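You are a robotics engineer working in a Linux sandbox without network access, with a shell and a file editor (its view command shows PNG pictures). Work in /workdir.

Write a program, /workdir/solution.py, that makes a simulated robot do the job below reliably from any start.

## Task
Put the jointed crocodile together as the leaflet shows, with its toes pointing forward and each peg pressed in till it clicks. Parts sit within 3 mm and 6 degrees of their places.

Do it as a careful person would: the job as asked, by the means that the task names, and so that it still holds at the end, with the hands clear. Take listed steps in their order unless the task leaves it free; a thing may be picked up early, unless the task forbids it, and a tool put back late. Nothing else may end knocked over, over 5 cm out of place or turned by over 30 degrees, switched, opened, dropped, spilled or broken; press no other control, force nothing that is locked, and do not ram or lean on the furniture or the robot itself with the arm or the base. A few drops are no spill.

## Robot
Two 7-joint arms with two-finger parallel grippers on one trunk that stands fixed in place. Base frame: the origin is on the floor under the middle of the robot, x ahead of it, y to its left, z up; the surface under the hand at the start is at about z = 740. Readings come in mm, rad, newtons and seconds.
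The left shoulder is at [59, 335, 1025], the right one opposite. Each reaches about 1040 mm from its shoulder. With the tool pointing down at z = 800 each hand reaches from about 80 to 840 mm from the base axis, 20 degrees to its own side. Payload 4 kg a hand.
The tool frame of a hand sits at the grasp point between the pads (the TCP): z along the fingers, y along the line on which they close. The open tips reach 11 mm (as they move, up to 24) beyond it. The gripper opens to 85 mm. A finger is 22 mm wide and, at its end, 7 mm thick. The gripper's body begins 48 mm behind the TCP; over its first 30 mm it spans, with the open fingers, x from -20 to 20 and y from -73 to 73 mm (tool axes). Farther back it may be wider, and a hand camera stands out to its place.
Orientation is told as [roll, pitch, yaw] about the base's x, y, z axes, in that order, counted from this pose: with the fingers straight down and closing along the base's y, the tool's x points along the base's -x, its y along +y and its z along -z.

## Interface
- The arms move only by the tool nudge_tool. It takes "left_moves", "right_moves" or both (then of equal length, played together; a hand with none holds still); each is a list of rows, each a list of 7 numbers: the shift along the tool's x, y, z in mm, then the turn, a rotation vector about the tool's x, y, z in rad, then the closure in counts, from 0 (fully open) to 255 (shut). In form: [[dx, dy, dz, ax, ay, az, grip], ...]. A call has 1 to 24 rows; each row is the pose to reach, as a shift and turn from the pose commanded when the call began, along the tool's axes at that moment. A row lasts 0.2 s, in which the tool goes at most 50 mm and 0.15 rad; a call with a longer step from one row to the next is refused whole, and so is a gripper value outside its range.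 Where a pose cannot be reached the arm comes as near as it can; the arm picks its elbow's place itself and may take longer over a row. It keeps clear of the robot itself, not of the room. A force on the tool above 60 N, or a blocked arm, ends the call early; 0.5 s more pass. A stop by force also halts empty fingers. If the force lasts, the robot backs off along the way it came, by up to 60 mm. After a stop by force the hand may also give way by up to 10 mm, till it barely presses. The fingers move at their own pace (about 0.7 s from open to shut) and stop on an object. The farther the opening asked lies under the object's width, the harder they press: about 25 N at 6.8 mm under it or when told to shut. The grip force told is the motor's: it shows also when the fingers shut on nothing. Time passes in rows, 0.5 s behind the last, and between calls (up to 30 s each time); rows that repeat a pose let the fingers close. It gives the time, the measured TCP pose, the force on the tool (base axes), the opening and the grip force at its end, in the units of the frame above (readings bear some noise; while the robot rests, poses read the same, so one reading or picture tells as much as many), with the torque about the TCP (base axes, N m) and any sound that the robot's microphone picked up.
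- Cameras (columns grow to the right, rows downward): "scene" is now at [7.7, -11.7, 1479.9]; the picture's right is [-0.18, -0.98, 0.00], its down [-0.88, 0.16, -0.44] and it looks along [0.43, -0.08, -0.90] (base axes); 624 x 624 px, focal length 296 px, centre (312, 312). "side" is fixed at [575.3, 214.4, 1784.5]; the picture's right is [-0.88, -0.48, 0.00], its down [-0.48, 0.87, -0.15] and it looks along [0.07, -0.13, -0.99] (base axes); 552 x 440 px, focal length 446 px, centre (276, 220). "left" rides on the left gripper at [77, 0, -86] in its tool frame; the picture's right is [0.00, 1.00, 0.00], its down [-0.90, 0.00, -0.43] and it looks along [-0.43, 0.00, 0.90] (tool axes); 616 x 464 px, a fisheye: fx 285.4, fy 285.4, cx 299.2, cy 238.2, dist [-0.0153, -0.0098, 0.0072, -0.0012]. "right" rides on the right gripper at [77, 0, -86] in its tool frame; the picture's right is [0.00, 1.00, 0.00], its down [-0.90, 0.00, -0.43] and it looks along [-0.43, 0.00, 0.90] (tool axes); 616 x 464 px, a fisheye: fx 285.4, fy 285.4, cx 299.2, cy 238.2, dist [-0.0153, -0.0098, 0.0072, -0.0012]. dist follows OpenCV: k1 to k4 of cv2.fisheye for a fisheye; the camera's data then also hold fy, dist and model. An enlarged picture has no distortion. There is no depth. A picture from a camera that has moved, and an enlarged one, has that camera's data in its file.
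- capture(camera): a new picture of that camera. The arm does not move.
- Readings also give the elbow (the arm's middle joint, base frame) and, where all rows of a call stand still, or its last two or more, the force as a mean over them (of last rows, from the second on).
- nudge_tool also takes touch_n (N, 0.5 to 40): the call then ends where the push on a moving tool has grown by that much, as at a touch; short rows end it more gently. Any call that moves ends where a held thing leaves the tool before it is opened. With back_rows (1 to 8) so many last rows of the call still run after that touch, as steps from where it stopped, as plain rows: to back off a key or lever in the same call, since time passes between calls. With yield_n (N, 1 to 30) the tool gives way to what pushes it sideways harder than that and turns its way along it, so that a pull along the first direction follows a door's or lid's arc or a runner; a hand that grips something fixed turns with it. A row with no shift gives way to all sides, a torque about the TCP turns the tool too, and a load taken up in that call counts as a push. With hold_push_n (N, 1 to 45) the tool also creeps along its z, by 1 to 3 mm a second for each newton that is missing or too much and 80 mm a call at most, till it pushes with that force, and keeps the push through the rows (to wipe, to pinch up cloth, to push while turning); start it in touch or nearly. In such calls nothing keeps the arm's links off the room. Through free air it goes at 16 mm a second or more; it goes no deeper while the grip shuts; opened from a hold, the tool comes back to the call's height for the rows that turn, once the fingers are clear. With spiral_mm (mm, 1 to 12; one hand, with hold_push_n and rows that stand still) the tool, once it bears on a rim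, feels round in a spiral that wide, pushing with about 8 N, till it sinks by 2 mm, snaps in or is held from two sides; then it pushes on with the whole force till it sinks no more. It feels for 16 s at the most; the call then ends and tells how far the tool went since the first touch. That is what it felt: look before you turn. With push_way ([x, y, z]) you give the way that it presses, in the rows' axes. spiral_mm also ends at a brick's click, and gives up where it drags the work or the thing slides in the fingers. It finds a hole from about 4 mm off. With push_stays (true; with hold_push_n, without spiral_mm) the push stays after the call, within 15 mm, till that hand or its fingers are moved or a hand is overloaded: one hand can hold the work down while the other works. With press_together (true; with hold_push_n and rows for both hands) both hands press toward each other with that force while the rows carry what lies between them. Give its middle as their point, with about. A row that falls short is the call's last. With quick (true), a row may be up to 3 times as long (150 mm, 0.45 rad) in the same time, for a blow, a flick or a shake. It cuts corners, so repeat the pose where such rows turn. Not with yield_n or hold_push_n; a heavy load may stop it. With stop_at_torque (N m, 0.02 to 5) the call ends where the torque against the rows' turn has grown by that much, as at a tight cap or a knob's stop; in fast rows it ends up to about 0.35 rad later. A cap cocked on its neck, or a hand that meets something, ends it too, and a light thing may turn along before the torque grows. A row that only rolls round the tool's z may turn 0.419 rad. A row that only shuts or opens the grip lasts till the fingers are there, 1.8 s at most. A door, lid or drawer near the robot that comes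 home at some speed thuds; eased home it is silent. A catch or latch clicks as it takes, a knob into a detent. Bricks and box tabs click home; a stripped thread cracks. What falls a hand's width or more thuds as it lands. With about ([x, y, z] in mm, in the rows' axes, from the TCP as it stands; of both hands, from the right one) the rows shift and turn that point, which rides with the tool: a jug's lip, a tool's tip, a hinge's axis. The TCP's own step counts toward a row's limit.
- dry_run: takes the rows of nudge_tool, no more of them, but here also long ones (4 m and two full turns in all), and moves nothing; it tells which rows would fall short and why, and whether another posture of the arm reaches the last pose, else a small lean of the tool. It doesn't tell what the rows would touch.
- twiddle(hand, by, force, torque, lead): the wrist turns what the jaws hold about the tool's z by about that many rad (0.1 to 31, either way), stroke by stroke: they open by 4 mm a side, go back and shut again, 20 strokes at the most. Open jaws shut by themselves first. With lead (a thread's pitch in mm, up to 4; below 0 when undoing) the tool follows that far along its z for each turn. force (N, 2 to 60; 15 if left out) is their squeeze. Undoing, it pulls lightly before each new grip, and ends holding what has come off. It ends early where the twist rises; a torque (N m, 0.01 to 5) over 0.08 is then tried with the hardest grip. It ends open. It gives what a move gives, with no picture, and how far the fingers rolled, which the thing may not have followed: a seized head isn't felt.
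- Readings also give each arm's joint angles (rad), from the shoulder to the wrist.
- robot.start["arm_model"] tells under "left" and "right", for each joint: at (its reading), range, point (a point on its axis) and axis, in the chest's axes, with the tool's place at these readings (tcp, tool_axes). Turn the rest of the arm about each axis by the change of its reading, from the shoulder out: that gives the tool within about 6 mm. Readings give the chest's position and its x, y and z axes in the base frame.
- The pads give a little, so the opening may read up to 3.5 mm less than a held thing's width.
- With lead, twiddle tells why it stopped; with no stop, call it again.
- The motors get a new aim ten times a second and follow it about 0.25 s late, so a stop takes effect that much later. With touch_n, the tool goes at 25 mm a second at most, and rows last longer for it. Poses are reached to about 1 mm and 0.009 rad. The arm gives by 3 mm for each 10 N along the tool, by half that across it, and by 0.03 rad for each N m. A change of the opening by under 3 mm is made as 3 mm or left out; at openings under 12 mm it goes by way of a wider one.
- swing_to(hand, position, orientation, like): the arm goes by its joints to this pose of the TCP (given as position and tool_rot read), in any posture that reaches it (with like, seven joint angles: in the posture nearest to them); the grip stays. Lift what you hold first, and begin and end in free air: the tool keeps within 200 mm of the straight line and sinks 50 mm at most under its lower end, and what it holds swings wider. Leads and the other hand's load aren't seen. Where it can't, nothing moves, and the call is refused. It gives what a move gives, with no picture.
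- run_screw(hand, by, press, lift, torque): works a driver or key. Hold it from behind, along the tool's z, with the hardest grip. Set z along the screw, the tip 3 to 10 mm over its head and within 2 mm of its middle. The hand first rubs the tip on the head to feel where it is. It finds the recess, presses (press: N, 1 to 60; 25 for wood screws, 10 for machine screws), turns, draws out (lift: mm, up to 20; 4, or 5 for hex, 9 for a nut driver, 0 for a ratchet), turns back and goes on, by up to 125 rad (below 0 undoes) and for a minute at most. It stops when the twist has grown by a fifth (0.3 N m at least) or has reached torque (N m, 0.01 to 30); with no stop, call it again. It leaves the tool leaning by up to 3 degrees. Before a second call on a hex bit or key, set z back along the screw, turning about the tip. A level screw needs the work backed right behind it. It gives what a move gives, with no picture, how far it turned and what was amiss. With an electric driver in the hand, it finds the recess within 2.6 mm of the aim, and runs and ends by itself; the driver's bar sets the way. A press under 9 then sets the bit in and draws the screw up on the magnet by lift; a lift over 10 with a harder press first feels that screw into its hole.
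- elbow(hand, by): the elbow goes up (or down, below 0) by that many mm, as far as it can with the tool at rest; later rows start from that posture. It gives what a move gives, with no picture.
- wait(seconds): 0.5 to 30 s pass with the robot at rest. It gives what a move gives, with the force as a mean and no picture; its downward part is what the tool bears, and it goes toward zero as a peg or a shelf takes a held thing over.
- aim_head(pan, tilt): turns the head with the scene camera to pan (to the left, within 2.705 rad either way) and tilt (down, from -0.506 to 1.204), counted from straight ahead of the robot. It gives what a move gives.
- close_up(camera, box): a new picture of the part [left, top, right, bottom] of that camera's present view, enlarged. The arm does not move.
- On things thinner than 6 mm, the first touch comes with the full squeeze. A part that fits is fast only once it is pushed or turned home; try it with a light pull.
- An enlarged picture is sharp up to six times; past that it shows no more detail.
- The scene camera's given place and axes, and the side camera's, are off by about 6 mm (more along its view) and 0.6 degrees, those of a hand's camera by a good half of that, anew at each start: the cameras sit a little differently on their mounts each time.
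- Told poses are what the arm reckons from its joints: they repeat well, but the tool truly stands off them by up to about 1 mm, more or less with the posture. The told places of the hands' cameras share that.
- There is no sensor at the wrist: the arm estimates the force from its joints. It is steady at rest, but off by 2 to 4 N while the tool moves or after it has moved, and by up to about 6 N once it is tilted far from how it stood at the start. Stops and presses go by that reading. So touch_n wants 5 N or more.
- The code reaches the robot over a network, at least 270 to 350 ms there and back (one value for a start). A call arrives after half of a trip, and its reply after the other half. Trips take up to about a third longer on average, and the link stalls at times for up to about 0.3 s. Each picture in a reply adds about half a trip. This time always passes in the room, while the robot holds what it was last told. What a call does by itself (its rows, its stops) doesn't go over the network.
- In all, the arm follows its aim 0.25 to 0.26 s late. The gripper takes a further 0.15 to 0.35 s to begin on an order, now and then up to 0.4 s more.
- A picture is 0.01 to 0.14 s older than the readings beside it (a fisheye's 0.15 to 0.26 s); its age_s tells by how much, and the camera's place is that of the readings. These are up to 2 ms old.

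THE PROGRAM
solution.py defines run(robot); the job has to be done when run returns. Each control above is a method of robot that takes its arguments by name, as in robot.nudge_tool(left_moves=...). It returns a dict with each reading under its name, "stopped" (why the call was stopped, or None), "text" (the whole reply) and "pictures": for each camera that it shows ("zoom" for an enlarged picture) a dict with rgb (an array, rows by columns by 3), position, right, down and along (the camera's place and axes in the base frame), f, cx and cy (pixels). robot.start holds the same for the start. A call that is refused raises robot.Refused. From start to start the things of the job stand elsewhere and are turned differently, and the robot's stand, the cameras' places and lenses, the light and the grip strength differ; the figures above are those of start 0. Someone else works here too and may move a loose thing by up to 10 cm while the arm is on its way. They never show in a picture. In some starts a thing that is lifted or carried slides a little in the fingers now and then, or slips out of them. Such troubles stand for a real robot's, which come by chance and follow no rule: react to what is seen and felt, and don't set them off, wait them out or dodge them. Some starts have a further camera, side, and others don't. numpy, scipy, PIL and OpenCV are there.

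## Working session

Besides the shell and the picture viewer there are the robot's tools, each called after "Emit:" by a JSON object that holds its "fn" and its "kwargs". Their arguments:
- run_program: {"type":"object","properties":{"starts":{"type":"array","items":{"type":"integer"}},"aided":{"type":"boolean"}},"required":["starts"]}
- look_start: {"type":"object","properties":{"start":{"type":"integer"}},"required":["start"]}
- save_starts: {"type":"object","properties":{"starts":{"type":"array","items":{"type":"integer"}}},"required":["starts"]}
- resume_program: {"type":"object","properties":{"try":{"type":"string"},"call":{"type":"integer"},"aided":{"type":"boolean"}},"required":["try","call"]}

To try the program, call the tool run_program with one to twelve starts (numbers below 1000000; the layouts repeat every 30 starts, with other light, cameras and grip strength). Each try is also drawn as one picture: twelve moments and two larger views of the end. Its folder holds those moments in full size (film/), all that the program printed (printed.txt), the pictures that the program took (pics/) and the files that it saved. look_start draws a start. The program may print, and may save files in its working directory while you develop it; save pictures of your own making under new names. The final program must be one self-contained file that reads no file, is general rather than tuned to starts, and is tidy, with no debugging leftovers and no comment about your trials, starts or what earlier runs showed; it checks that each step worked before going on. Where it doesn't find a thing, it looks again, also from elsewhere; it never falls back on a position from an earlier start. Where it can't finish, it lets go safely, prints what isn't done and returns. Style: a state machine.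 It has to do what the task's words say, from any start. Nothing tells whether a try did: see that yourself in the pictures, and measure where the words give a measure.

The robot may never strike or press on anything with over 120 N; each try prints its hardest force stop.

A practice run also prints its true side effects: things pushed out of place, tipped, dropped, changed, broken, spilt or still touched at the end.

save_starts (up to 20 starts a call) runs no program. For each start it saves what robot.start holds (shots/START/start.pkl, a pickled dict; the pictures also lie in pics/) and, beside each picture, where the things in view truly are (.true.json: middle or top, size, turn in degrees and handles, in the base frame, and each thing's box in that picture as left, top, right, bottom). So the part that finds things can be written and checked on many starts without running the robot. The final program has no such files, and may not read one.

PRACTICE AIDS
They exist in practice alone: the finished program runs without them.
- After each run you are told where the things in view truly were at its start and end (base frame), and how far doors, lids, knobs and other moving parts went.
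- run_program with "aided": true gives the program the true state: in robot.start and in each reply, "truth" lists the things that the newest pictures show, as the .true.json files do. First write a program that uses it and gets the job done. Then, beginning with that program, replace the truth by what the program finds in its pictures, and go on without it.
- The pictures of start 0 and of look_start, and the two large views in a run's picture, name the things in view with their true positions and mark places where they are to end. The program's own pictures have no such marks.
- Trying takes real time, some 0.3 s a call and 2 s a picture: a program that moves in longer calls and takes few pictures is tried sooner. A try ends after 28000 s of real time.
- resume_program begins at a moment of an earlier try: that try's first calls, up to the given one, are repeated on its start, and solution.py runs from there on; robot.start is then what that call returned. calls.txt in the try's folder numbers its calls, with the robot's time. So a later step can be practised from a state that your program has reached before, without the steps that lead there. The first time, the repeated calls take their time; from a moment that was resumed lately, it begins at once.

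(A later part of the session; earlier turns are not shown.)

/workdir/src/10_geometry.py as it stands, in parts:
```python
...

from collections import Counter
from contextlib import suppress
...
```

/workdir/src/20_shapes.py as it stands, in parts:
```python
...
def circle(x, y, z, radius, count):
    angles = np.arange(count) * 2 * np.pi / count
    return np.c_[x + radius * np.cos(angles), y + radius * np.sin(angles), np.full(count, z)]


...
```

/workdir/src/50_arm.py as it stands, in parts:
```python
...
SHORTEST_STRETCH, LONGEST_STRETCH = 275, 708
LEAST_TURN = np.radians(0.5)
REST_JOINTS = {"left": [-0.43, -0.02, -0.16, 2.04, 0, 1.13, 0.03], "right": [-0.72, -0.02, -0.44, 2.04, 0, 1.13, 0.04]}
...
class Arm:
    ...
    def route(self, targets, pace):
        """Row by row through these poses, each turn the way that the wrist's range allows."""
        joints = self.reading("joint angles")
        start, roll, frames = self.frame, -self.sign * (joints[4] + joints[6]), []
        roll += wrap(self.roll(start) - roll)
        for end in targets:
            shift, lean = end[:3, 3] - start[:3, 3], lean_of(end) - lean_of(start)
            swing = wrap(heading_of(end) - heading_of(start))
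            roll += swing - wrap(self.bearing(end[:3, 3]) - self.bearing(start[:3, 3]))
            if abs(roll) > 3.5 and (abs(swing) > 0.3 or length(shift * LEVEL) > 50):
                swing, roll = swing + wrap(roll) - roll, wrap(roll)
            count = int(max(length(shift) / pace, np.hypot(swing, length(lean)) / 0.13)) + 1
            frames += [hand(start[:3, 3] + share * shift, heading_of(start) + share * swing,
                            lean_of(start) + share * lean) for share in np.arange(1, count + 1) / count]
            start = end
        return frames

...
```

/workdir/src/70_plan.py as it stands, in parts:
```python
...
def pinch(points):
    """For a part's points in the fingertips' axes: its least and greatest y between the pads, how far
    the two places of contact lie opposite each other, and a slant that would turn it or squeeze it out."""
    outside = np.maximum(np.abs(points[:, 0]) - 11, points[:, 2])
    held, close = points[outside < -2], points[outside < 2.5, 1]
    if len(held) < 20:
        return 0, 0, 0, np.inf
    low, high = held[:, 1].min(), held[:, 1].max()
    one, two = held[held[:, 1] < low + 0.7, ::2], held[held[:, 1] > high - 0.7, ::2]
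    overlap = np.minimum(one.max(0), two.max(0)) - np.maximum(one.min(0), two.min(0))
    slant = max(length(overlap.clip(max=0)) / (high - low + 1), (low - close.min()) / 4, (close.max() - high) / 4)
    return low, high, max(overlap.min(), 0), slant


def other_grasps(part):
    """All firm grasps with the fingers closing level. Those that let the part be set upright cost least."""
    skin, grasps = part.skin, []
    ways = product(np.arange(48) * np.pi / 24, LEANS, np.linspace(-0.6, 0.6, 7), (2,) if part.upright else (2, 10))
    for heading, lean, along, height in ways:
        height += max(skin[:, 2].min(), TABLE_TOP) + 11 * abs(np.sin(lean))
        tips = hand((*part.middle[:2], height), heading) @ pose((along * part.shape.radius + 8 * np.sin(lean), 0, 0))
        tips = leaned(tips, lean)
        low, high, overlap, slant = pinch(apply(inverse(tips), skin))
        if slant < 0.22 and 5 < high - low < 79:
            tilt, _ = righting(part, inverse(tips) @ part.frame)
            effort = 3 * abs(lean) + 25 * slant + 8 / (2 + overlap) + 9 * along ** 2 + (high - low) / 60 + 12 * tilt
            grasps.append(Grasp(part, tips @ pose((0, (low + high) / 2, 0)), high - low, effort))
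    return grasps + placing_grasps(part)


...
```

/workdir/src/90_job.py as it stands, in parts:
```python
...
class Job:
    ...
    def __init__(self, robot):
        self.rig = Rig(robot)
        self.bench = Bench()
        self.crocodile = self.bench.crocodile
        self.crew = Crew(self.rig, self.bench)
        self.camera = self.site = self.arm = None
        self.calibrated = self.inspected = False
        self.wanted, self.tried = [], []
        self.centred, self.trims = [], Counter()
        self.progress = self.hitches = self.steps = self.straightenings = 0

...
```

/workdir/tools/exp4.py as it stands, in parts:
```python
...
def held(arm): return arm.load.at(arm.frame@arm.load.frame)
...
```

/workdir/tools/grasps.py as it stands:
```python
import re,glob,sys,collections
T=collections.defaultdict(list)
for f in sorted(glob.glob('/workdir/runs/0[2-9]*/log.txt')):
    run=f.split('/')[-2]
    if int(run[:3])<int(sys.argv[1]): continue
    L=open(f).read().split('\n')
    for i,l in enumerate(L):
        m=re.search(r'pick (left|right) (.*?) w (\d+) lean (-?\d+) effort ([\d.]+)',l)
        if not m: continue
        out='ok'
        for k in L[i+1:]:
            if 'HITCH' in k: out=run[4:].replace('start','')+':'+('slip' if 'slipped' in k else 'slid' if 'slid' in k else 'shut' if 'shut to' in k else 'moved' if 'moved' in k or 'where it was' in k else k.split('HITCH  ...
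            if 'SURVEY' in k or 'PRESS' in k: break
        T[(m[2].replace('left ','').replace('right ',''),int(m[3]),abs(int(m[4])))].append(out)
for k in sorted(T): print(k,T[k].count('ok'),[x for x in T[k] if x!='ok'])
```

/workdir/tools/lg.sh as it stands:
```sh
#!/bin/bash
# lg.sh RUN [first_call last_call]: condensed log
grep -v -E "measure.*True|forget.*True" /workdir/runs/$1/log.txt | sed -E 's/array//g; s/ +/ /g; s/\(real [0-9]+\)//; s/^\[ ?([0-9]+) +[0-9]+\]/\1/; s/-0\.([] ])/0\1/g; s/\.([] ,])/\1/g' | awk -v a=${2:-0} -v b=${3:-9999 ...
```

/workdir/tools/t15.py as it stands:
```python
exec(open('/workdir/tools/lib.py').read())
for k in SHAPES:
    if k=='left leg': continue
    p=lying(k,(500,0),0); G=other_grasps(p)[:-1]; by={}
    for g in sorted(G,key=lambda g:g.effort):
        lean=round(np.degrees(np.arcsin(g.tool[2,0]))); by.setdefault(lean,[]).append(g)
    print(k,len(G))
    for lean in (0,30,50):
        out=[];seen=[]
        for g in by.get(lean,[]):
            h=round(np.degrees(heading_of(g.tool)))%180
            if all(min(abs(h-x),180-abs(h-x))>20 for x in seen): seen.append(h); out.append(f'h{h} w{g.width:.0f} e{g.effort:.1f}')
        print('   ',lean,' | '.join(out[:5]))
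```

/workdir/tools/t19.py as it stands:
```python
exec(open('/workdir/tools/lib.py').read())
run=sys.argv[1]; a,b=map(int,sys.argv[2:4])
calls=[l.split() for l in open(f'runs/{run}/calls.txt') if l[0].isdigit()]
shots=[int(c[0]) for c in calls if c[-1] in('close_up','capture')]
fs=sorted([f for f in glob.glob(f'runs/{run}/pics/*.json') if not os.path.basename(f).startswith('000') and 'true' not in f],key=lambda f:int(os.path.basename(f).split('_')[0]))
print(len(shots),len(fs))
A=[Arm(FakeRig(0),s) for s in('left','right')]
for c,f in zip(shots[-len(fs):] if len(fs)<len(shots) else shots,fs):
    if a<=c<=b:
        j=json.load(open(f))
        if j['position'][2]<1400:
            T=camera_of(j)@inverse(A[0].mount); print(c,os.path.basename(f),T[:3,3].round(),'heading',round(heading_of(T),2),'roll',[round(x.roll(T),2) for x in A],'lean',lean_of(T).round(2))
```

Emit:
{"fn": "run_program", "kwargs": {"starts": [33,48,49,55,58,43,30,32,35,37]}}

```text
start 33: the program ran to its end; ended at 1802 s after 923 calls; force stops 0; side effects: none; picture: runs/031_start33/film.png
truly, at the start (base frame, mm): crocodile head middle [731.0, 171.0, 752.0], turned 174.0 degrees; chest piece middle [476.0, 89.0, 752.0], turned 76.0 degrees; hip piece middle [721.0, 22.0, 752.0], turned -10.0 degrees; upper tail piece middle [761.0, 403.0, 752.0], turned 108.0 degrees; tail tip middle [612.0, 295.0, 752.0], turned 115.0 degrees; right leg middle [716.0, 312.0, 750.0], turned -47.0 degrees; left leg middle [782.0, -61.0, 750.0], turned 126.0 degrees; right leg middle [950.0, 239.0, 750.0], turned -111.0 degrees; left leg middle [621.0, 57.0, 750.0], turned 124.0 degrees; hinge peg middle [408.0, 31.0, 746.0], turned 38.0 degrees; hinge peg middle [604.0, -78.0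, 746.0], turned -44.0 degrees; hinge peg middle [669.0, -229.0, 746.0], turned 116.0 degrees; hinge peg middle [566.0, 132.0, 746.0], turned -14.0 degrees
truly, at the end (base frame, mm): crocodile head middle [498.0, 162.0, 752.0], turned -51.0 degrees; chest piece middle [543.0, 108.0, 752.0], turned -50.0 degrees; hip piece middle [578.0, 65.0, 752.0], turned -52.0 degrees; upper tail piece middle [610.0, 23.0, 752.0], turned -51.0 degrees; tail tip middle [652.0, -28.0, 752.0], turned -50.0 degrees; right leg middle [577.0, 137.0, 750.0], turned -51.0 degrees; left leg middle [540.0, 40.0, 750.0], turned -51.0 degrees; right leg middle [611.0, 96.0, 750.0], turned -52.0 degrees; left leg middle [507.0, 79.0, 750.0], turned -51.0 degrees; hinge peg middle [525.0, 129.0, 760.0], turned 123.0 degrees; hinge peg middle [595.0, 43.0, 760.0], turned -67.0 degrees; hinge peg middle [626.0, 4.0, 760.0], turned -131.0 degrees; hinge peg middle [561.0, 86.0, 760.0], turned 102.0 degrees
PICK: the fingers met something on their way down to the head
FETCH: the head has slipped out of the fingers
PIN: the peg has slipped out of the fingers
PICK: the peg isn't where it was
JOIN: the left arm fell short
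FETCH: the left hand shut to 28 mm, not to 41
FETCH: the left hand shut to 26 mm, not to 41
The crocodile is put together.

start 48: the program ran to its end; ended at 1280 s after 706 calls; force stops 0; side effects: none; picture: runs/031_start48/film.png
truly, at the start (base frame, mm): crocodile head middle [665.0, 6.0, 752.0], turned -146.0 degrees; chest piece middle [705.0, 326.0, 752.0], turned -87.0 degrees; hip piece middle [649.0, 138.0, 752.0], turned 86.0 degrees; upper tail piece middle [870.0, 181.0, 752.0], turned -166.0 degrees; tail tip middle [344.0, 4.0, 752.0], turned 57.0 degrees; right leg middle [820.0, 73.0, 750.0], turned 126.0 degrees; left leg middle [641.0, -160.0, 750.0], turned -127.0 degrees; right leg middle [549.0, -96.0, 750.0], turned 69.0 degrees; left leg middle [549.0, 198.0, 750.0], turned -129.0 degrees; hinge peg middle [412.0, 90.0, 746.0], turned 36.0 degrees; hinge peg middle [495.0, -33.0, 746.0], turned 150.0 degrees; hinge peg middle [296.0, 58.0, 746.0], turned 171.0 degrees; hinge peg middle [538.0, 122.0, 746.0], turned -12.0 degrees; jointed crocodile leaflet middle [918.0, -184.0, 873.0], turned -141.0 degrees
truly, at the end (base frame, mm): crocodile head middle [633.0, 10.0, 752.0], turned 174.0 degrees; chest piece middle [563.0, 18.0, 752.0], turned 173.0 degrees; hip piece middle [508.0, 25.0, 752.0], turned 174.0 degrees; upper tail piece middle [455.0, 31.0, 752.0], turned 173.0 degrees; tail tip middle [390.0, 38.0, 752.0], turned 174.0 degrees; right leg middle [559.0, -27.0, 750.0], turned 174.0 degrees; left leg middle [518.0, 69.0, 750.0], turned 172.0 degrees; right leg middle [506.0, -21.0, 750.0], turned 170.0 degrees; left leg middle [568.0, 63.0, 750.0], turned 176.0 degrees; hinge peg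 middle [480.0, 28.0, 760.0], turned -176.0 degrees; hinge peg middle [591.0, 15.0, 760.0], turned 166.0 degrees; hinge peg middle [535.0, 21.0, 760.0], turned 179.0 degrees; hinge peg middle [431.0, 34.0, 760.0], turned 174.0 degrees
PICK: the right leg isn't where it was
The crocodile is put together.

start 49: the program ran to its end; ended at 1175 s after 635 calls; force stops 0; side effects: none; picture: runs/031_start49/film.png
truly, at the start (base frame, mm): crocodile head middle [550.0, 185.0, 752.0], turned 167.0 degrees; chest piece middle [320.0, -32.0, 752.0], turned -50.0 degrees; hip piece middle [557.0, -40.0, 752.0], turned 122.0 degrees; upper tail piece middle [300.0, 87.0, 752.0], turned 68.0 degrees; tail tip middle [422.0, -107.0, 752.0], turned 62.0 degrees; right leg middle [382.0, 197.0, 750.0], turned 152.0 degrees; left leg middle [520.0, -143.0, 750.0], turned -64.0 degrees; right leg middle [402.0, 67.0, 750.0], turned 27.0 degrees; left leg middle [496.0, 68.0, 750.0], turned -80.0 degrees; hinge peg middle [567.0, 96.0, 746.0], turned -167.0 degrees; hinge peg middle [443.0, -201.0, 746.0], turned 23.0 degrees; hinge peg middle [303.0, -236.0, 746.0], turned 165.0 degrees; hinge peg middle [381.0, -191.0, 746.0], turned 9.0 degrees; top frame middle [599.0, 515.0, 747.0], turned -87.0 degrees; pierced panel middle [583.0, 660.0, 797.0], turned -90.0 degrees; pierced panel middle [531.0, 660.0, 797.0], turned -90.0 degrees
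truly, at the end (base frame, mm): crocodile head middle [397.0, 88.0, 752.0], turned -111.0 degrees; chest piece middle [372.0, 22.0, 752.0], turned -112.0 degrees; hip piece middle [352.0, -30.0, 752.0], turned -110.0 degrees; upper tail piece middle [334.0, -80.0, 752.0], turned -110.0 degrees; tail tip middle [310.0, -141.0, 752.0], turned -113.0 degrees; right leg middle [415.0, 5.0, 750.0], turned -112.0 degrees; left leg middle [330.0, 39.0, 750.0], turned -111.0 degrees; right leg middle [396.0, -42.0, 750.0], turned -113.0 degrees; left leg middle [311.0, -10.0, 750.0], turned -110.0 degrees; hinge peg middle [325.0, -103.0, 760.0], turned 42.0 degrees; hinge peg middle [382.0, 48.0, 760.0], turned -108.0 degrees; hinge peg middle [342.0, -56.0, 760.0], turned 65.0 degrees; hinge peg middle [362.0, -4.0, 760.0], turned -115.0 degrees; pierced panel middle [531.0, 660.0, 797.0], turned -90.0 degrees; top frame middle [599.0, 515.0, 747.0], turned -87.0 degrees; pierced panel middle [583.0, 660.0, 797.0], turned -90.0 degrees
The crocodile is put together.

start 55: the program ran to its end; ended at 1493 s after 779 calls; force stops 0; side effects: none; picture: runs/031_start55/film.png
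truly, at the start (base frame, mm): crocodile head middle [378.0, 279.0, 752.0], turned -72.0 degrees; chest piece middle [334.0, -164.0, 752.0], turned 159.0 degrees; hip piece middle [394.0, 103.0, 752.0], turned 60.0 degrees; upper tail piece middle [518.0, 241.0, 752.0], turned 90.0 degrees; tail tip middle [443.0, -51.0, 752.0], turned -54.0 degrees; right leg middle [521.0, -51.0, 750.0], turned 0.0 degrees; left leg middle [616.0, 89.0, 750.0], turned -93.0 degrees; right leg middle [602.0, -93.0, 750.0], turned 61.0 degrees; left leg middle [431.0, -146.0, 750.0], turned 111.0 degrees; hinge peg middle [621.0, -170.0, 746.0], turned 38.0 degrees; hinge peg middle [316.0, 18.0, 746.0], turned -107.0 degrees; hinge peg middle [602.0, -18.0, 746.0], turned -73.0 degrees; hinge peg middle [322.0, -241.0, 746.0], turned 126.0 degrees; top frame middle [649.0, 565.0, 747.0], turned -87.0 degrees; pierced panel middle [581.0, 710.0, 797.0], turned -90.0 degrees; jointed crocodile leaflet middle [849.0, 124.0, 873.0], turned -96.0 degrees
truly, at the end (base frame, mm): crocodile head middle [560.0, 38.0, 752.0], turned 143.0 degrees; chest piece middle [504.0, 81.0, 752.0], turned 143.0 degrees; hip piece middle [459.0, 114.0, 752.0], turned 143.0 degrees; upper tail piece middle [417.0, 147.0, 752.0], turned 142.0 degrees; tail tip middle [364.0, 187.0, 752.0], turned 143.0 degrees; right leg middle [477.0, 44.0, 750.0], turned 142.0 degrees; left leg middle [489.0, 148.0, 750.0], turned 143.0 degrees; right leg middle [434.0, 76.0, 750.0], turned 142.0 degrees; left leg middle [532.0, 117.0, 750.0], turned 143.0 degrees; hinge peg middle [397.0, 162.0, 760.0], turned -47.0 degrees; hinge peg middle [526.0, 64.0, 760.0], turned 126.0 degrees; hinge peg middle [436.0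, 131.0, 760.0], turned -81.0 degrees; hinge peg middle [481.0, 97.0, 760.0], turned -44.0 degrees; top frame middle [649.0, 565.0, 747.0], turned -87.0 degrees
PICK: the tail tip has slipped out of the fingers
FETCH: the tail tip has slipped out of the fingers
The crocodile is put together.

start 58: the program ran to its end; ended at 1200 s after 657 calls; force stops 0; side effects: none; picture: runs/031_start58/film.png
truly, at the start (base frame, mm): crocodile head middle [702.0, 259.0, 752.0], turned 50.0 degrees; chest piece middle [577.0, 180.0, 752.0], turned -141.0 degrees; hip piece middle [634.0, 82.0, 752.0], turned 85.0 degrees; upper tail piece middle [775.0, 113.0, 752.0], turned -77.0 degrees; tail tip middle [546.0, -6.0, 752.0], turned -55.0 degrees; right leg middle [712.0, 22.0, 750.0], turned 95.0 degrees; left leg middle [322.0, -31.0, 750.0], turned -126.0 degrees; right leg middle [491.0, -212.0, 750.0], turned -33.0 degrees; left leg middle [460.0, -33.0, 750.0], turned -80.0 degrees; hinge peg middle [731.0, -183.0, 746.0], turned -18.0 degrees; hinge peg middle [613.0, -249.0, 746.0], turned 65.0 degrees; hinge peg middle [244.0, -84.0, 746.0], turned -144.0 degrees; hinge peg middle [351.0, -104.0, 746.0], turned 34.0 degrees; jointed crocodile leaflet middle [846.0, -310.0, 873.0], turned -129.0 degrees
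truly, at the end (base frame, mm): crocodile head middle [461.0, -135.0, 752.0], turned 67.0 degrees; chest piece middle [488.0, -69.0, 752.0], turned 66.0 degrees; hip piece middle [510.0, -18.0, 752.0], turned 67.0 degrees; upper tail piece middle [531.0, 30.0, 752.0], turned 67.0 degrees; tail tip middle [556.0, 91.0, 752.0], turned 68.0 degrees; right leg middle [467.0, -5.0, 750.0], turned 66.0 degrees; left leg middle [530.0, -88.0, 750.0], turned 67.0 degrees; right leg middle [447.0, -51.0, 750.0], turned 65.0 degrees; left leg middle [550.0, -40.0, 750.0], turned 67.0 degrees; hinge peg middle [540.0, 53.0, 760.0], turned -89.0 degrees; hinge peg middle [521.0, 7.0, 760.0], turned -112.0 degrees; hinge peg middle [500.0, -44.0, 760.0], turned -93.0 degrees; hinge peg middle [477.0, -95.0, 760.0], turned -106.0 degrees
PIN: the peg has slipped out of the fingers
The crocodile is put together.

start 43: the program ran to its end; ended at 1266 s after 665 calls; force stops 0; side effects: none; picture: runs/031_start43/film.png
truly, at the start (base frame, mm): crocodile head middle [568.0, 283.0, 752.0], turned -128.0 degrees; chest piece middle [401.0, 34.0, 752.0], turned -28.0 degrees; hip piece middle [704.0, 184.0, 752.0], turned 18.0 degrees; upper tail piece middle [703.0, 322.0, 752.0], turned 73.0 degrees; tail tip middle [597.0, 30.0, 752.0], turned 54.0 degrees; right leg middle [872.0, 94.0, 750.0], turned -147.0 degrees; left leg middle [657.0, -54.0, 750.0], turned -132.0 degrees; right leg middle [593.0, -157.0, 750.0], turned 23.0 degrees; left leg middle [790.0, 44.0, 750.0], turned -139.0 degrees; hinge peg middle [337.0, -66.0, 746.0], turned 71.0 degrees; hinge peg middle [465.0, -46.0, 746.0], turned 67.0 degrees; hinge peg middle [683.0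, 94.0, 746.0], turned -8.0 degrees; hinge peg middle [494.0, 10.0, 746.0], turned -4.0 degrees
truly, at the end (base frame, mm): crocodile head middle [599.0, 37.0, 752.0], turned -173.0 degrees; chest piece middle [529.0, 29.0, 752.0], turned -173.0 degrees; hip piece middle [474.0, 21.0, 752.0], turned -171.0 degrees; upper tail piece middle [422.0, 13.0, 752.0], turned -173.0 degrees; tail tip middle [356.0, 4.0, 752.0], turned -172.0 degrees; right leg middle [486.0, -23.0, 750.0], turned -171.0 degrees; left leg middle [525.0, 73.0, 750.0], turned -173.0 degrees; right leg middle [534.0, -16.0, 750.0], turned -176.0 degrees; left leg middle [471.0, 67.0, 750.0], turned -169.0 degrees; hinge peg middle [446.0, 16.0, 760.0], turned -179.0 degrees; hinge peg middle [501.0, 26.0, 760.0], turned -133.0 degrees; hinge peg middle [397.0, 10.0, 760.0], turned -180.0 degrees; hinge peg middle [557.0, 32.0, 760.0], turned 111.0 degrees
FETCH: the left hand shut to 28 mm, not to 41
The crocodile is put together.

start 30: the program ran to its end; ended at 1673 s after 873 calls; force stops 0; side effects: none; picture: runs/031_start30/film.png
truly, at the start (base frame, mm): crocodile head middle [587.0, 18.0, 752.0], turned -126.0 degrees; chest piece middle [431.0, 28.0, 752.0], turned -146.0 degrees; hip piece middle [585.0, 179.0, 752.0], turned -136.0 degrees; upper tail piece middle [715.0, 209.0, 752.0], turned -113.0 degrees; tail tip middle [364.0, -82.0, 752.0], turned 86.0 degrees; right leg middle [701.0, -92.0, 750.0], turned -127.0 degrees; left leg middle [645.0, -161.0, 750.0], turned -112.0 degrees; right leg middle [601.0, -240.0, 750.0], turned -144.0 degrees; left leg middle [723.0, 106.0, 750.0], turned 150.0 degrees; hinge peg middle [489.0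, -55.0, 746.0], turned 11.0 degrees; hinge peg middle [524.0, -215.0, 746.0], turned -107.0 degrees; hinge peg middle [629.0, -64.0, 746.0], turned 117.0 degrees; hinge peg middle [440.0, -322.0, 746.0], turned -6.0 degrees; jointed crocodile leaflet middle [878.0, -259.0, 873.0], turned -146.0 degrees
truly, at the end (base frame, mm): crocodile head middle [462.0, -137.0, 752.0], turned 69.0 degrees; chest piece middle [487.0, -71.0, 752.0], turned 68.0 degrees; hip piece middle [507.0, -19.0, 752.0], turned 69.0 degrees; upper tail piece middle [527.0, 30.0, 752.0], turned 68.0 degrees; tail tip middle [551.0, 91.0, 752.0], turned 68.0 degrees; right leg middle [445.0, -55.0, 750.0], turned 69.0 degrees; left leg middle [529.0, -89.0, 750.0], turned 68.0 degrees; right leg middle [463.0, -7.0, 750.0], turned 69.0 degrees; left leg middle [548.0, -40.0, 750.0], turned 69.0 degrees; hinge peg middle [517.0, 7.0, 760.0], turned 93.0 degrees; hinge peg middle [477.0, -97.0, 760.0], turned -105.0 degrees; hinge peg middle [498.0, -45.0, 760.0], turned -108.0 degrees; hinge peg middle [536.0, 53.0, 760.0], turned 4.0 degrees
PICK: the head has slipped out of the fingers
JOIN: the chest has slipped out of the fingers
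PIN: the peg has slipped out of the fingers
ADD_LEG: the right leg has slipped out of the fingers
The crocodile is put together.

start 32: the program ran to its end; ended at 1120 s after 633 calls; force stops 0; side effects: none; picture: runs/031_start32/film.png
truly, at the start (base frame, mm): crocodile head middle [686.0, 25.0, 752.0], turned 150.0 degrees; chest piece middle [423.0, -25.0, 752.0], turned 71.0 degrees; hip piece middle [555.0, -35.0, 752.0], turned -134.0 degrees; upper tail piece middle [832.0, 47.0, 752.0], turned 134.0 degrees; tail tip middle [600.0, 129.0, 752.0], turned 110.0 degrees; right leg middle [692.0, 212.0, 750.0], turned 74.0 degrees; left leg middle [619.0, -152.0, 750.0], turned -53.0 degrees; right leg middle [910.0, 6.0, 750.0], turned -141.0 degrees; left leg middle [566.0, -288.0, 750.0], turned -39.0 degrees; hinge peg middle [305.0, -140.0, 746.0], turned -65.0 degrees; hinge peg middle [509.0, -189.0, 746.0], turned 140.0 degrees; hinge peg middle [735.0, -170.0, 746.0], turned -32.0 degrees; hinge peg middle [504.0, -247.0, 746.0], turned -70.0 degrees; jointed crocodile leaflet middle [893.0, -296.0, 873.0], turned -135.0 degrees
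truly, at the end (base frame, mm): crocodile head middle [412.0, -155.0, 752.0], turned 37.0 degrees; chest piece middle [469.0, -113.0, 752.0], turned 37.0 degrees; hip piece middle [514.0, -79.0, 752.0], turned 37.0 degrees; upper tail piece middle [556.0, -47.0, 752.0], turned 37.0 degrees; tail tip middle [609.0, -7.0, 752.0], turned 38.0 degrees; right leg middle [442.0, -76.0, 750.0], turned 35.0 degrees; left leg middle [538.0, -117.0, 750.0], turned 38.0 degrees; right leg middle [483.0, -45.0, 750.0], turned 37.0 degrees; left leg middle [495.0, -149.0, 750.0], turned 37.0 degrees; hinge peg middle [536.0, -62.0, 760.0], turned -139.0 degrees; hinge peg middle [446.0, -129.0, 760.0], turned -143.0 degrees; hinge peg middle [576.0, -32.0, 760.0], turned -117.0 degrees; hinge peg middle [491.0, -96.0, 760.0], turned -143.0 degrees
CALIBRATE: the left camera's views of the tail tip don't agree
The crocodile is put together.

start 35: the program ran to its end; ended at 1109 s after 586 calls; force stops 0; side effects: none; picture: runs/031_start35/film.png
truly, at the start (base frame, mm): crocodile head middle [478.0, -33.0, 752.0], turned 157.0 degrees; chest piece middle [365.0, -84.0, 752.0], turned -61.0 degrees; hip piece middle [630.0, 100.0, 752.0], turned 155.0 degrees; upper tail piece middle [856.0, 56.0, 752.0], turned 50.0 degrees; tail tip middle [560.0, -133.0, 752.0], turned 147.0 degrees; right leg middle [750.0, 209.0, 750.0], turned -175.0 degrees; left leg middle [526.0, -222.0, 750.0], turned 129.0 degrees; right leg middle [689.0, -232.0, 750.0], turned -139.0 degrees; left leg middle [686.0, -54.0, 750.0], turned 7.0 degrees; hinge peg middle [445.0, -151.0, 746.0], turned -96.0 degrees; hinge peg middle [640.0, -402.0, 746.0], turned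 171.0 degrees; hinge peg middle [417.0, -193.0, 746.0], turned 132.0 degrees; hinge peg middle [625.0, -199.0, 746.0], turned 108.0 degrees
truly, at the end (base frame, mm): crocodile head middle [631.0, 0.0, 752.0], turned -158.0 degrees; chest piece middle [566.0, -26.0, 752.0], turned -158.0 degrees; hip piece middle [514.0, -47.0, 752.0], turned -158.0 degrees; upper tail piece middle [465.0, -67.0, 752.0], turned -157.0 degrees; tail tip middle [404.0, -93.0, 752.0], turned -158.0 degrees; right leg middle [535.0, -87.0, 750.0], turned -159.0 degrees; left leg middle [550.0, 16.0, 750.0], turned -159.0 degrees; right leg middle [583.0, -68.0, 750.0], turned -158.0 degrees; left leg middle [500.0, -3.0, 750.0], turned -156.0 degrees; hinge peg middle [591.0, -16.0, 760.0], turned -161.0 degrees; hinge peg middle [442.0, -77.0, 760.0], turned -135.0 degrees; hinge peg middle [540.0, -37.0, 760.0], turned -150.0 degrees; hinge peg middle [488.0, -57.0, 760.0], turned 179.0 degrees
The crocodile is put together.

start 37: the program ran to its end; ended at 1179 s after 631 calls; force stops 0; side effects: none; picture: runs/031_start37/film.png
truly, at the start (base frame, mm): crocodile head middle [583.0, 68.0, 752.0], turned 121.0 degrees; chest piece middle [504.0, -18.0, 752.0], turned -38.0 degrees; hip piece middle [506.0, 159.0, 752.0], turned 142.0 degrees; upper tail piece middle [580.0, 257.0, 752.0], turned 123.0 degrees; tail tip middle [636.0, -94.0, 752.0], turned -11.0 degrees; right leg middle [733.0, 169.0, 750.0], turned 133.0 degrees; left leg middle [306.0, -25.0, 750.0], turned 14.0 degrees; right leg middle [393.0, -52.0, 750.0], turned -48.0 degrees; left leg middle [732.0, -6.0, 750.0], turned 9.0 degrees; hinge peg middle [448.0,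 94.0, 746.0], turned 98.0 degrees; hinge peg middle [432.0, 23.0, 746.0], turned 153.0 degrees; hinge peg middle [559.0, -146.0, 746.0], turned -91.0 degrees; hinge peg middle [371.0, 33.0, 746.0], turned -32.0 degrees
truly, at the end (base frame, mm): crocodile head middle [503.0, -122.0, 752.0], turned 83.0 degrees; chest piece middle [512.0, -52.0, 752.0], turned 82.0 degrees; hip piece middle [519.0, 3.0, 752.0], turned 84.0 degrees; upper tail piece middle [525.0, 56.0, 752.0], turned 83.0 degrees; tail tip middle [532.0, 121.0, 752.0], turned 84.0 degrees; right leg middle [474.0, 4.0, 750.0], turned 84.0 degrees; left leg middle [557.0, -58.0, 750.0], turned 82.0 degrees; right leg middle [467.0, -46.0, 750.0], turned 81.0 degrees; left leg middle [564.0, -6.0, 750.0], turned 84.0 degrees; hinge peg middle [522.0, 31.0, 760.0], turned 75.0 degrees; hinge peg middle [508.0, -79.0, 760.0], turned 79.0 degrees; hinge peg middle [528.0, 81.0, 760.0], turned -84.0 degrees; hinge peg middle [516.0, -24.0, 760.0], turned 78.0 degrees
The crocodile is put together.
```

```bash
cd /workdir; W=200 tools/lg.sh 031_start33 | grep -B4 -A1 -E "HITCH.*(met some|fell short|shut to)" | grep -v -E "SURVEY|FETCH"; W=160 tools/lg.sh 031_start55 | grep -B6 -E "HITCH" | grep -v -E "SURVEY|FETCH|PICK";  python3 tools/grasps.py 27 | grep -E "leg|tip"
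```

```text
108 PICK 
108 pick left head w 46 lean 0 effort 0.0 at [688.48 177.78 739.94 -0.02 0 173.21] stretch 666 crowd 3.3
115 feel left [ 0 0 -26.6] 6N left 9.2
116 feel left [0 0 -8.8] 9N left 7.6
116 HITCH the fingers met something on their way down to the head
116 picture 1
--
560 feel left [ 0 0 -26.4] 6N left -0.2
561 squeeze 28 -> 27.5
563 JOIN 
564 ! nudge_tool ['left hand out of reach, approached as far as the arm can: row 23 (row 23: joint 7 at its end (1 is at the shoulder); sho']
564 HITCH the left arm fell short
564 picture 7
--
788 PICK 
788 pick left left leg w 41 lean 40 effort 5.2 at [760.96 -73.16 740.01 0 0 124.66] stretch 613 crowd 0.1
793 feel left [ 0 0 -26.8] 6N left -0.2
794 HITCH the left hand shut to 28 mm, not to 41
794 picture 8
--
848 PICK 
848 pick left left leg w 41 lean -35 effort 6.3 at [748.77 -62.92 740 0 0 83.97] stretch 655 crowd 0.0
854 feel left [ 0 0 -26.7] 6N left -0.2
855 HITCH the left hand shut to 26 mm, not to 41
855 picture 9
352 swing_to left
355 pick right tail tip w 28 lean -0 effort 0.0 at [418.68 -17.96 740.04 0 0 -53.78] stretch 480 crowd 0.0
362 feel right [ 0 0 -26.5] 6N left 0.1
363 squeeze 28 -> 28.0
365 ! nudge_tool stopped in row 4 (right hand): the held thing left the tool; the commanded pose is now the []
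365 HITCH the tail tip has slipped out of the fingers
--
376 pick right tail tip w 24 lean -0 effort 22.2 at [ 375.33 -104.92 757.18 -90.37 5.87 6.5 ] stretch 416 crowd 0.0
382 feel right [ 0 0 -27] 6N left 0.4
383 squeeze 24 -> 23.2
385 ! nudge_tool stopped in row 4 (right hand): the held thing left the tool; the commanded pose is now the []
385 HITCH the tail tip has slipped out of the fingers
('leg', 14, 35) 1 []
('leg', 25, 18) 1 []
('leg', 25, 62) 1 []
('leg', 31, 15) 1 []
('leg', 31, 18) 0 ['15:slip']
('leg', 31, 35) 1 []
('leg', 38, 30) 1 []
('leg', 39, 0) 140 ['3:slip', '20:moved', '22:moved', '30:slip', '48:moved']
('leg', 39, 15) 8 []
('leg', 39, 18) 14 []
('leg', 39, 30) 10 []
('leg', 39, 35) 13 []
('leg', 39, 40) 2 []
('leg', 39, 50) 2 []
('leg', 40, 30) 0 ['12:shut', '13:shut', '20:shut']
('leg', 41, 35) 0 ['33:shut']
('leg', 41, 40) 0 ['33:shut', '43:shut']
('leg', 47, 0) 2 []
('leg', 48, 0) 1 ['3:slip']
('leg', 49, 15) 1 []
('leg', 51, 35) 0 ['3:shut']
('leg', 63, 0) 1 []
('leg', 63, 30) 1 []
('leg', 63, 35) 1 []
('leg', 63, 40) 0 ['3:slip']
('leg', 63, 50) 1 []
('tail tip', 18, 18) 1 []
('tail tip', 19, 35) 1 []
('tail tip', 20, 0) 1 []
('tail tip', 20, 35) 3 []
('tail tip', 21, 35) 1 []
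('tail tip', 24, 0) 1 ['55:slip']
('tail tip', 24, 30) 1 []
('tail tip', 28, 0) 39 ["3:the tail tip's hole is", '33:the left arm fell shor', '55:slip']
('tail tip', 33, 35) 2 []
('tail tip', 34, 35) 4 []
```

```bash
cd /workdir; python3 tools/t19.py 031_start33 553 600 | cut -c1-150;  W=200 tools/lg.sh 031_start33 555 590 | grep -E "pick|set_down|swing"; python3 - <<'E'
p='/workdir/src/70_plan.py'; s=open(p).read()
old=s[s.index('    one, two = held[held[:, 1] < low + 0.7'):s.index('def other_grasps')]
new='''    ways = circle(0, 0, 0, 1, 24)[:12, :2].T
    one, two = held[held[:, 1] < low + 0.6, ::2] @ ways, held[held[:, 1] > high - 0.6, ::2] @ ways
    overlap = (np.minimum(one.max(0), two.max(0)) - np.maximum(one.min(0), two.min(0))).min()
    slant = max(-1.5 * overlap / (high - low + 1), (low - close.min()) / 4, (close.max() - high) / 4)
    return low, high, max(overlap, 0), slant


'''
s=s.replace(old,new); open(p,'w').write(s)
E
python3 tools/t15.py | cut -c1-200
```

```text
237 237
556 612_zoom.json [615. 290. 814.] heading 2.0 roll [np.float64(-1.06), np.float64(-1.98)] lean [-0. -0.  0.]
562 618_zoom.json [615. 290. 768.] heading 2.0 roll [np.float64(-1.06), np.float64(-1.98)] lean [-0. -0.  0.]
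573 630_zoom.json [687. 185. 807.] heading -0.8 roll [np.float64(2.58), np.float64(1.65)] lean [-0. -0.  0.]
583 640_zoom.json [688. 188. 842.] heading 2.91 roll [np.float64(-0.0), np.float64(-0.92)] lean [-0.  0.  0.]
585 642_zoom.json [686. 186. 839.] heading -1.87 roll [np.float64(1.5), np.float64(0.57)] lean [-0. -0.  0.]
587 644_zoom.json [686. 187. 838.] heading 1.41 roll [np.float64(-1.5), np.float64(-2.43)] lean [ 0.01  0.01 -0.  ]
591 649_zoom.json [687. 186. 813.] heading -0.8 roll [np.float64(2.58), np.float64(1.65)] lean [-0. -0.  0.]
596 654_zoom.json [688. 186. 768.] heading -0.8 roll [np.float64(2.58), np.float64(1.65)] lean [-0. -0.  0.]
599 657_zoom.json [657. -34. 814.] heading -0.87 roll [np.float64(2.82), np.float64(1.81)] lean [-0.01 -0.    0.  ]
564 set_down at [663.44 209.39 740.01 0.01 -0.12 -45.81] lean 0
575 swing_to left
587 pick left tail tip w 28 lean 0 effort 0.0 at [663.32 210.6 740 0 0 -45.66] stretch 648 crowd 0.0
head 247
    0 h0 w46 e2.8 | h30 w53 e11.1
    30 h0 w46 e4.4 | h142 w53 e9.6 | h38 w54 e11.9
    50 h0 w46 e5.4 | h22 w49 e8.1 | h158 w49 e9.8 | h45 w59 e11.7
chest 867
    0 h0 w56 e1.7 | h90 w78 e5.4 | h60 w71 e5.5 | h120 w71 e5.5 | h150 w68 e8.7
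    30 h0 w56 e3.4 | h120 w71 e6.8 | h60 w71 e6.8 | h90 w78 e7.0 | h38 w69 e8.2
    50 h0 w56 e4.1 | h90 w78 e7.6 | h128 w71 e7.8 | h52 w71 e7.8 | h30 w68 e11.3
hip 883
    0 h0 w56 e5.3 | h90 w78 e5.4 | h45 w73 e5.6 | h135 w73 e5.6 | h112 w70 e6.5
    30 h52 w68 e6.8 | h128 w68 e6.8 | h0 w56 e6.9 | h90 w78 e7.0 | h22 w53 e10.7
    50 h0 w56 e6.9 | h112 w70 e7.2 | h68 w70 e7.2 | h90 w78 e7.6 | h45 w73 e8.2
upper tail 624
    0 h0 w43 e5.1 | h90 w72 e5.3 | h112 w62 e6.5 | h68 w62 e6.7 | h45 w61 e7.6
    30 h90 w72 e6.9 | h0 w47 e7.6 | h112 w62 e7.8 | h68 w62 e8.3 | h45 w61 e9.2
    50 h0 w47 e7.0 | h90 w72 e7.5 | h112 w62 e8.4 | h68 w62 e9.6 | h45 w61 e10.2
tail tip 235
    0 h0 w34 e5.5 | h22 w36 e12.9 | h158 w36 e12.9
    30 h7 w20 e6.3 | h150 w36 e7.9 | h30 w36 e7.9 | h52 w36 e9.8 | h128 w36 e10.1
    50 h8 w20 e6.3 | h165 w21 e9.9 | h30 w36 e10.6 | h128 w36 e10.6 | h52 w36 e11.1
right leg 556
    0 h68 w39 e2.3 | h135 w32 e3.9 | h15 w59 e5.7 | h172 w61 e10.1 | h38 w50 e11.1
    30 h68 w39 e3.9 | h142 w25 e6.1 | h15 w59 e7.3 | h172 w61 e11.7 | h38 w50 e12.8
    50 h68 w39 e4.9 | h142 w25 e8.3 | h8 w63 e8.5 | h30 w51 e9.7 | h120 w24 e15.1
peg 392
    0 h0 w13 e1.7 | h90 w35 e2.4 | h30 w16 e12.1 | h150 w16 e12.1
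    30 h90 w35 e4.6 | h0 w13 e4.8 | h30 w16 e10.9 | h150 w16 e12.1
    50 h0 w13 e5.0 | h90 w35 e5.5 | h38 w16 e8.1 | h142 w16 e8.1
```

```bash
cd /workdir; sed -i 's/if abs(roll) > 3.5 and/if abs(roll) > MOST_ROLL and/; s/^LEAST_TURN = np.radians(0.5)/LEAST_TURN = np.radians(0.5)\nMOST_ROLL = 3.25/' src/50_arm.py
sed -i 's/^from collections import Counter/from collections import Counter, defaultdict/' src/10_geometry.py; sed -i 's/self.centred, self.trims = \[\], Counter()/self.centred, self.trims = [], defaultdict(float)/' src/90_job.py
tools/build.sh; python3 -m pyflakes solution.py 2>&1 | head; python3 -m pycodestyle --max-line-length=120 solution.py 2>&1 | head -5; awk 'length>120{print FILENAME": "FNR": "length": "$0}' src/*.py; python3 - <<'E'
import ast,re,collections
s=open('/workdir/solution.py').read(); t=ast.parse(s)
names=set()
for n in ast.walk(t):
    if isinstance(n,(ast.FunctionDef,ast.ClassDef)): names.add(n.name)
    if isinstance(n,ast.Name) and isinstance(n.ctx,ast.Store): names.add(n.id)
    if isinstance(n,ast.Attribute) and isinstance(n.ctx,ast.Store): names.add(n.attr)
    if isinstance(n,ast.alias): names.add(n.name.split('.')[-1])
    if isinstance(n,ast.arg): names.add(n.arg)
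used=collections.Counter([n.id for n in ast.walk(t) if isinstance(n,ast.Name) and isinstance(n.ctx,ast.Load)]+[n.attr for n in ast.walk(t) if isinstance(n,ast.Attribute) and isinstance(n.ctx,ast.Load)])
print('unused',[n for n in names if not used[n]])
top={n.name for n in t.body if isinstance(n,(ast.FunctionDef,ast.ClassDef))}
for f in ast.walk(t):
    if isinstance(f,ast.FunctionDef):
        sh={n.id for n in ast.walk(f) if isinstance(n,ast.Name) and isinstance(n.ctx,ast.Store)}|{a.arg for a in f.args.args}
        if sh&top: print('shadow',f.name,sh&top)
E
grep -n -B3 -E "^# -{20}" solution.py | grep -v -E "^[0-9]+.# " | head -60
```

```text
2099 solution.py
python3.13: No module named pyflakes
python3.13: No module named pycodestyle
src/20_shapes.py: 95: 126:         return np.arcsin(min(abs(self.frame[2, 0]), 1)) if self.kind == "peg" else np.arccos(np.clip(self.frame[2, 2], -1, 1))
src/40_search.py: 72: 121:         return (np.float32(mask / max(mask.sum(), 1)) for mask in (inside, cv2.dilate(inside, np.ones((7, 7))) - inside))
src/50_arm.py: 172: 121:         """Runs these poses as the rows of one call, and checks that the load is still held. Tells whether it touched."""
src/60_bench.py: 120: 123:         """The rear pegs, the tail and the snout: where fingertips take each, its width there, and how far it may stray."""
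src/60_bench.py: 122: 128:         return [*pegs, (apply(self.pieces[-1].frame, (55, 0, 3)), 21, 1.1), (apply(self.pieces[0].frame, (-80, 0, 3)), 25, 0.4)]
src/70_plan.py: 101: 130:             effort += shortfall(bench.inland(part.middle + way), 100) + shortfall(distance_to(bench.tall, part.middle + way), 100)
src/70_plan.py: 140: 122:         cost += shortfall(bench.inland(work), 130).mean(1) / 15 + shortfall(distance_to(bench.tall, work), 135).max(1) / 8
src/70_plan.py: 143: 125:                 zone = ZONES[PIECES.index(part.kind) - 1] if part.kind in PIECES else SITE if part.kind in LEGS else ZONES[2]
src/70_plan.py: 155: 123:             + shortfall(distance_to(reserved, SPOTS), radius + 12) / 3 + shortfall(distance_to(bench.tall, SPOTS), 140) / 8
src/70_plan.py: 160: 122:     """The tool's pose that sets the load down clear of what is reserved, as upright as can be, and easy to take again."""
src/70_plan.py: 188: 127:     risk = np.clip((0.8 * arm.load.shape.radius + 25 - room) / 25, 0, 2) + shortfall(distance_to(bench.tall, points), 140) / 20
src/70_plan.py: 214: 122:             cost = abs(arm.roll(tool)) / 3 + 8 * lean + arm.span(point) / 300 + arm.parked + 100 * (not arm.reaches(tool))
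src/80_crew.py: 34: 125:             return headroom // 3 - sum(shortfall(length(arm.stretch(frame)), SHORTEST_STRETCH - 20) for frame in frames) / 20
src/80_crew.py: 135: 123:         stands = [(-1.6, (20, 0), 80), (-0.8, (50, 50), 150), (0, (30, -30), 65), (0.8, (50, 0), 150), (1.6, (20, 20), 75)]
src/90_job.py: 82: 128:         old, self.camera.frame = self.camera.frame, true_camera(self.camera.frame, believed, [part.middle for part in measured])
unused ['recover', 'survey', '_', 'place_head', 'make_room', 'examine', 'fetch', 'straighten', 'give_up', 'plan', 'numpy', 'inspect', 'pin', 'finish']
shadow clearance {'near'}
shadow body {'socket'}
shadow seated {'leg'}
shadow depth {'nearest'}
shadow close_up {'near'}
shadow detach {'leg'}
shadow update {'leg'}
shadow follow {'head'}
shadow add_leg {'leg'}
shadow place_head {'head'}
shadow add_leg {'leg'}
shadow inspect {'leg'}
18-from scipy.spatial import ConvexHull
19-from scipy.spatial.transform import Rotation
20-
--
96-    return np.linalg.lstsq(np.vstack(across), np.einsum("nij,nj->ni", across, starts).ravel(), rcond=None)[0]
97-
98-
--
--
325-                          block((30, 100), (-20, 20), (-72, -115))])
326-
327-
--
555-    return candidate(least_squares(misses, np.zeros(6), loss="soft_l1", f_scale=2).x)
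556-
557-
--
702-    return max(scored, key=score_of)
703-
704-
--
1003-                return self.settle(self.rest)
1004-
1005-
--
1230-        return support > least
1231-
1232-
--
1448-    return min(choices, key=score_of)
1449-
1450-
--
1797-        arm.release(12)
1798-
1799-
```

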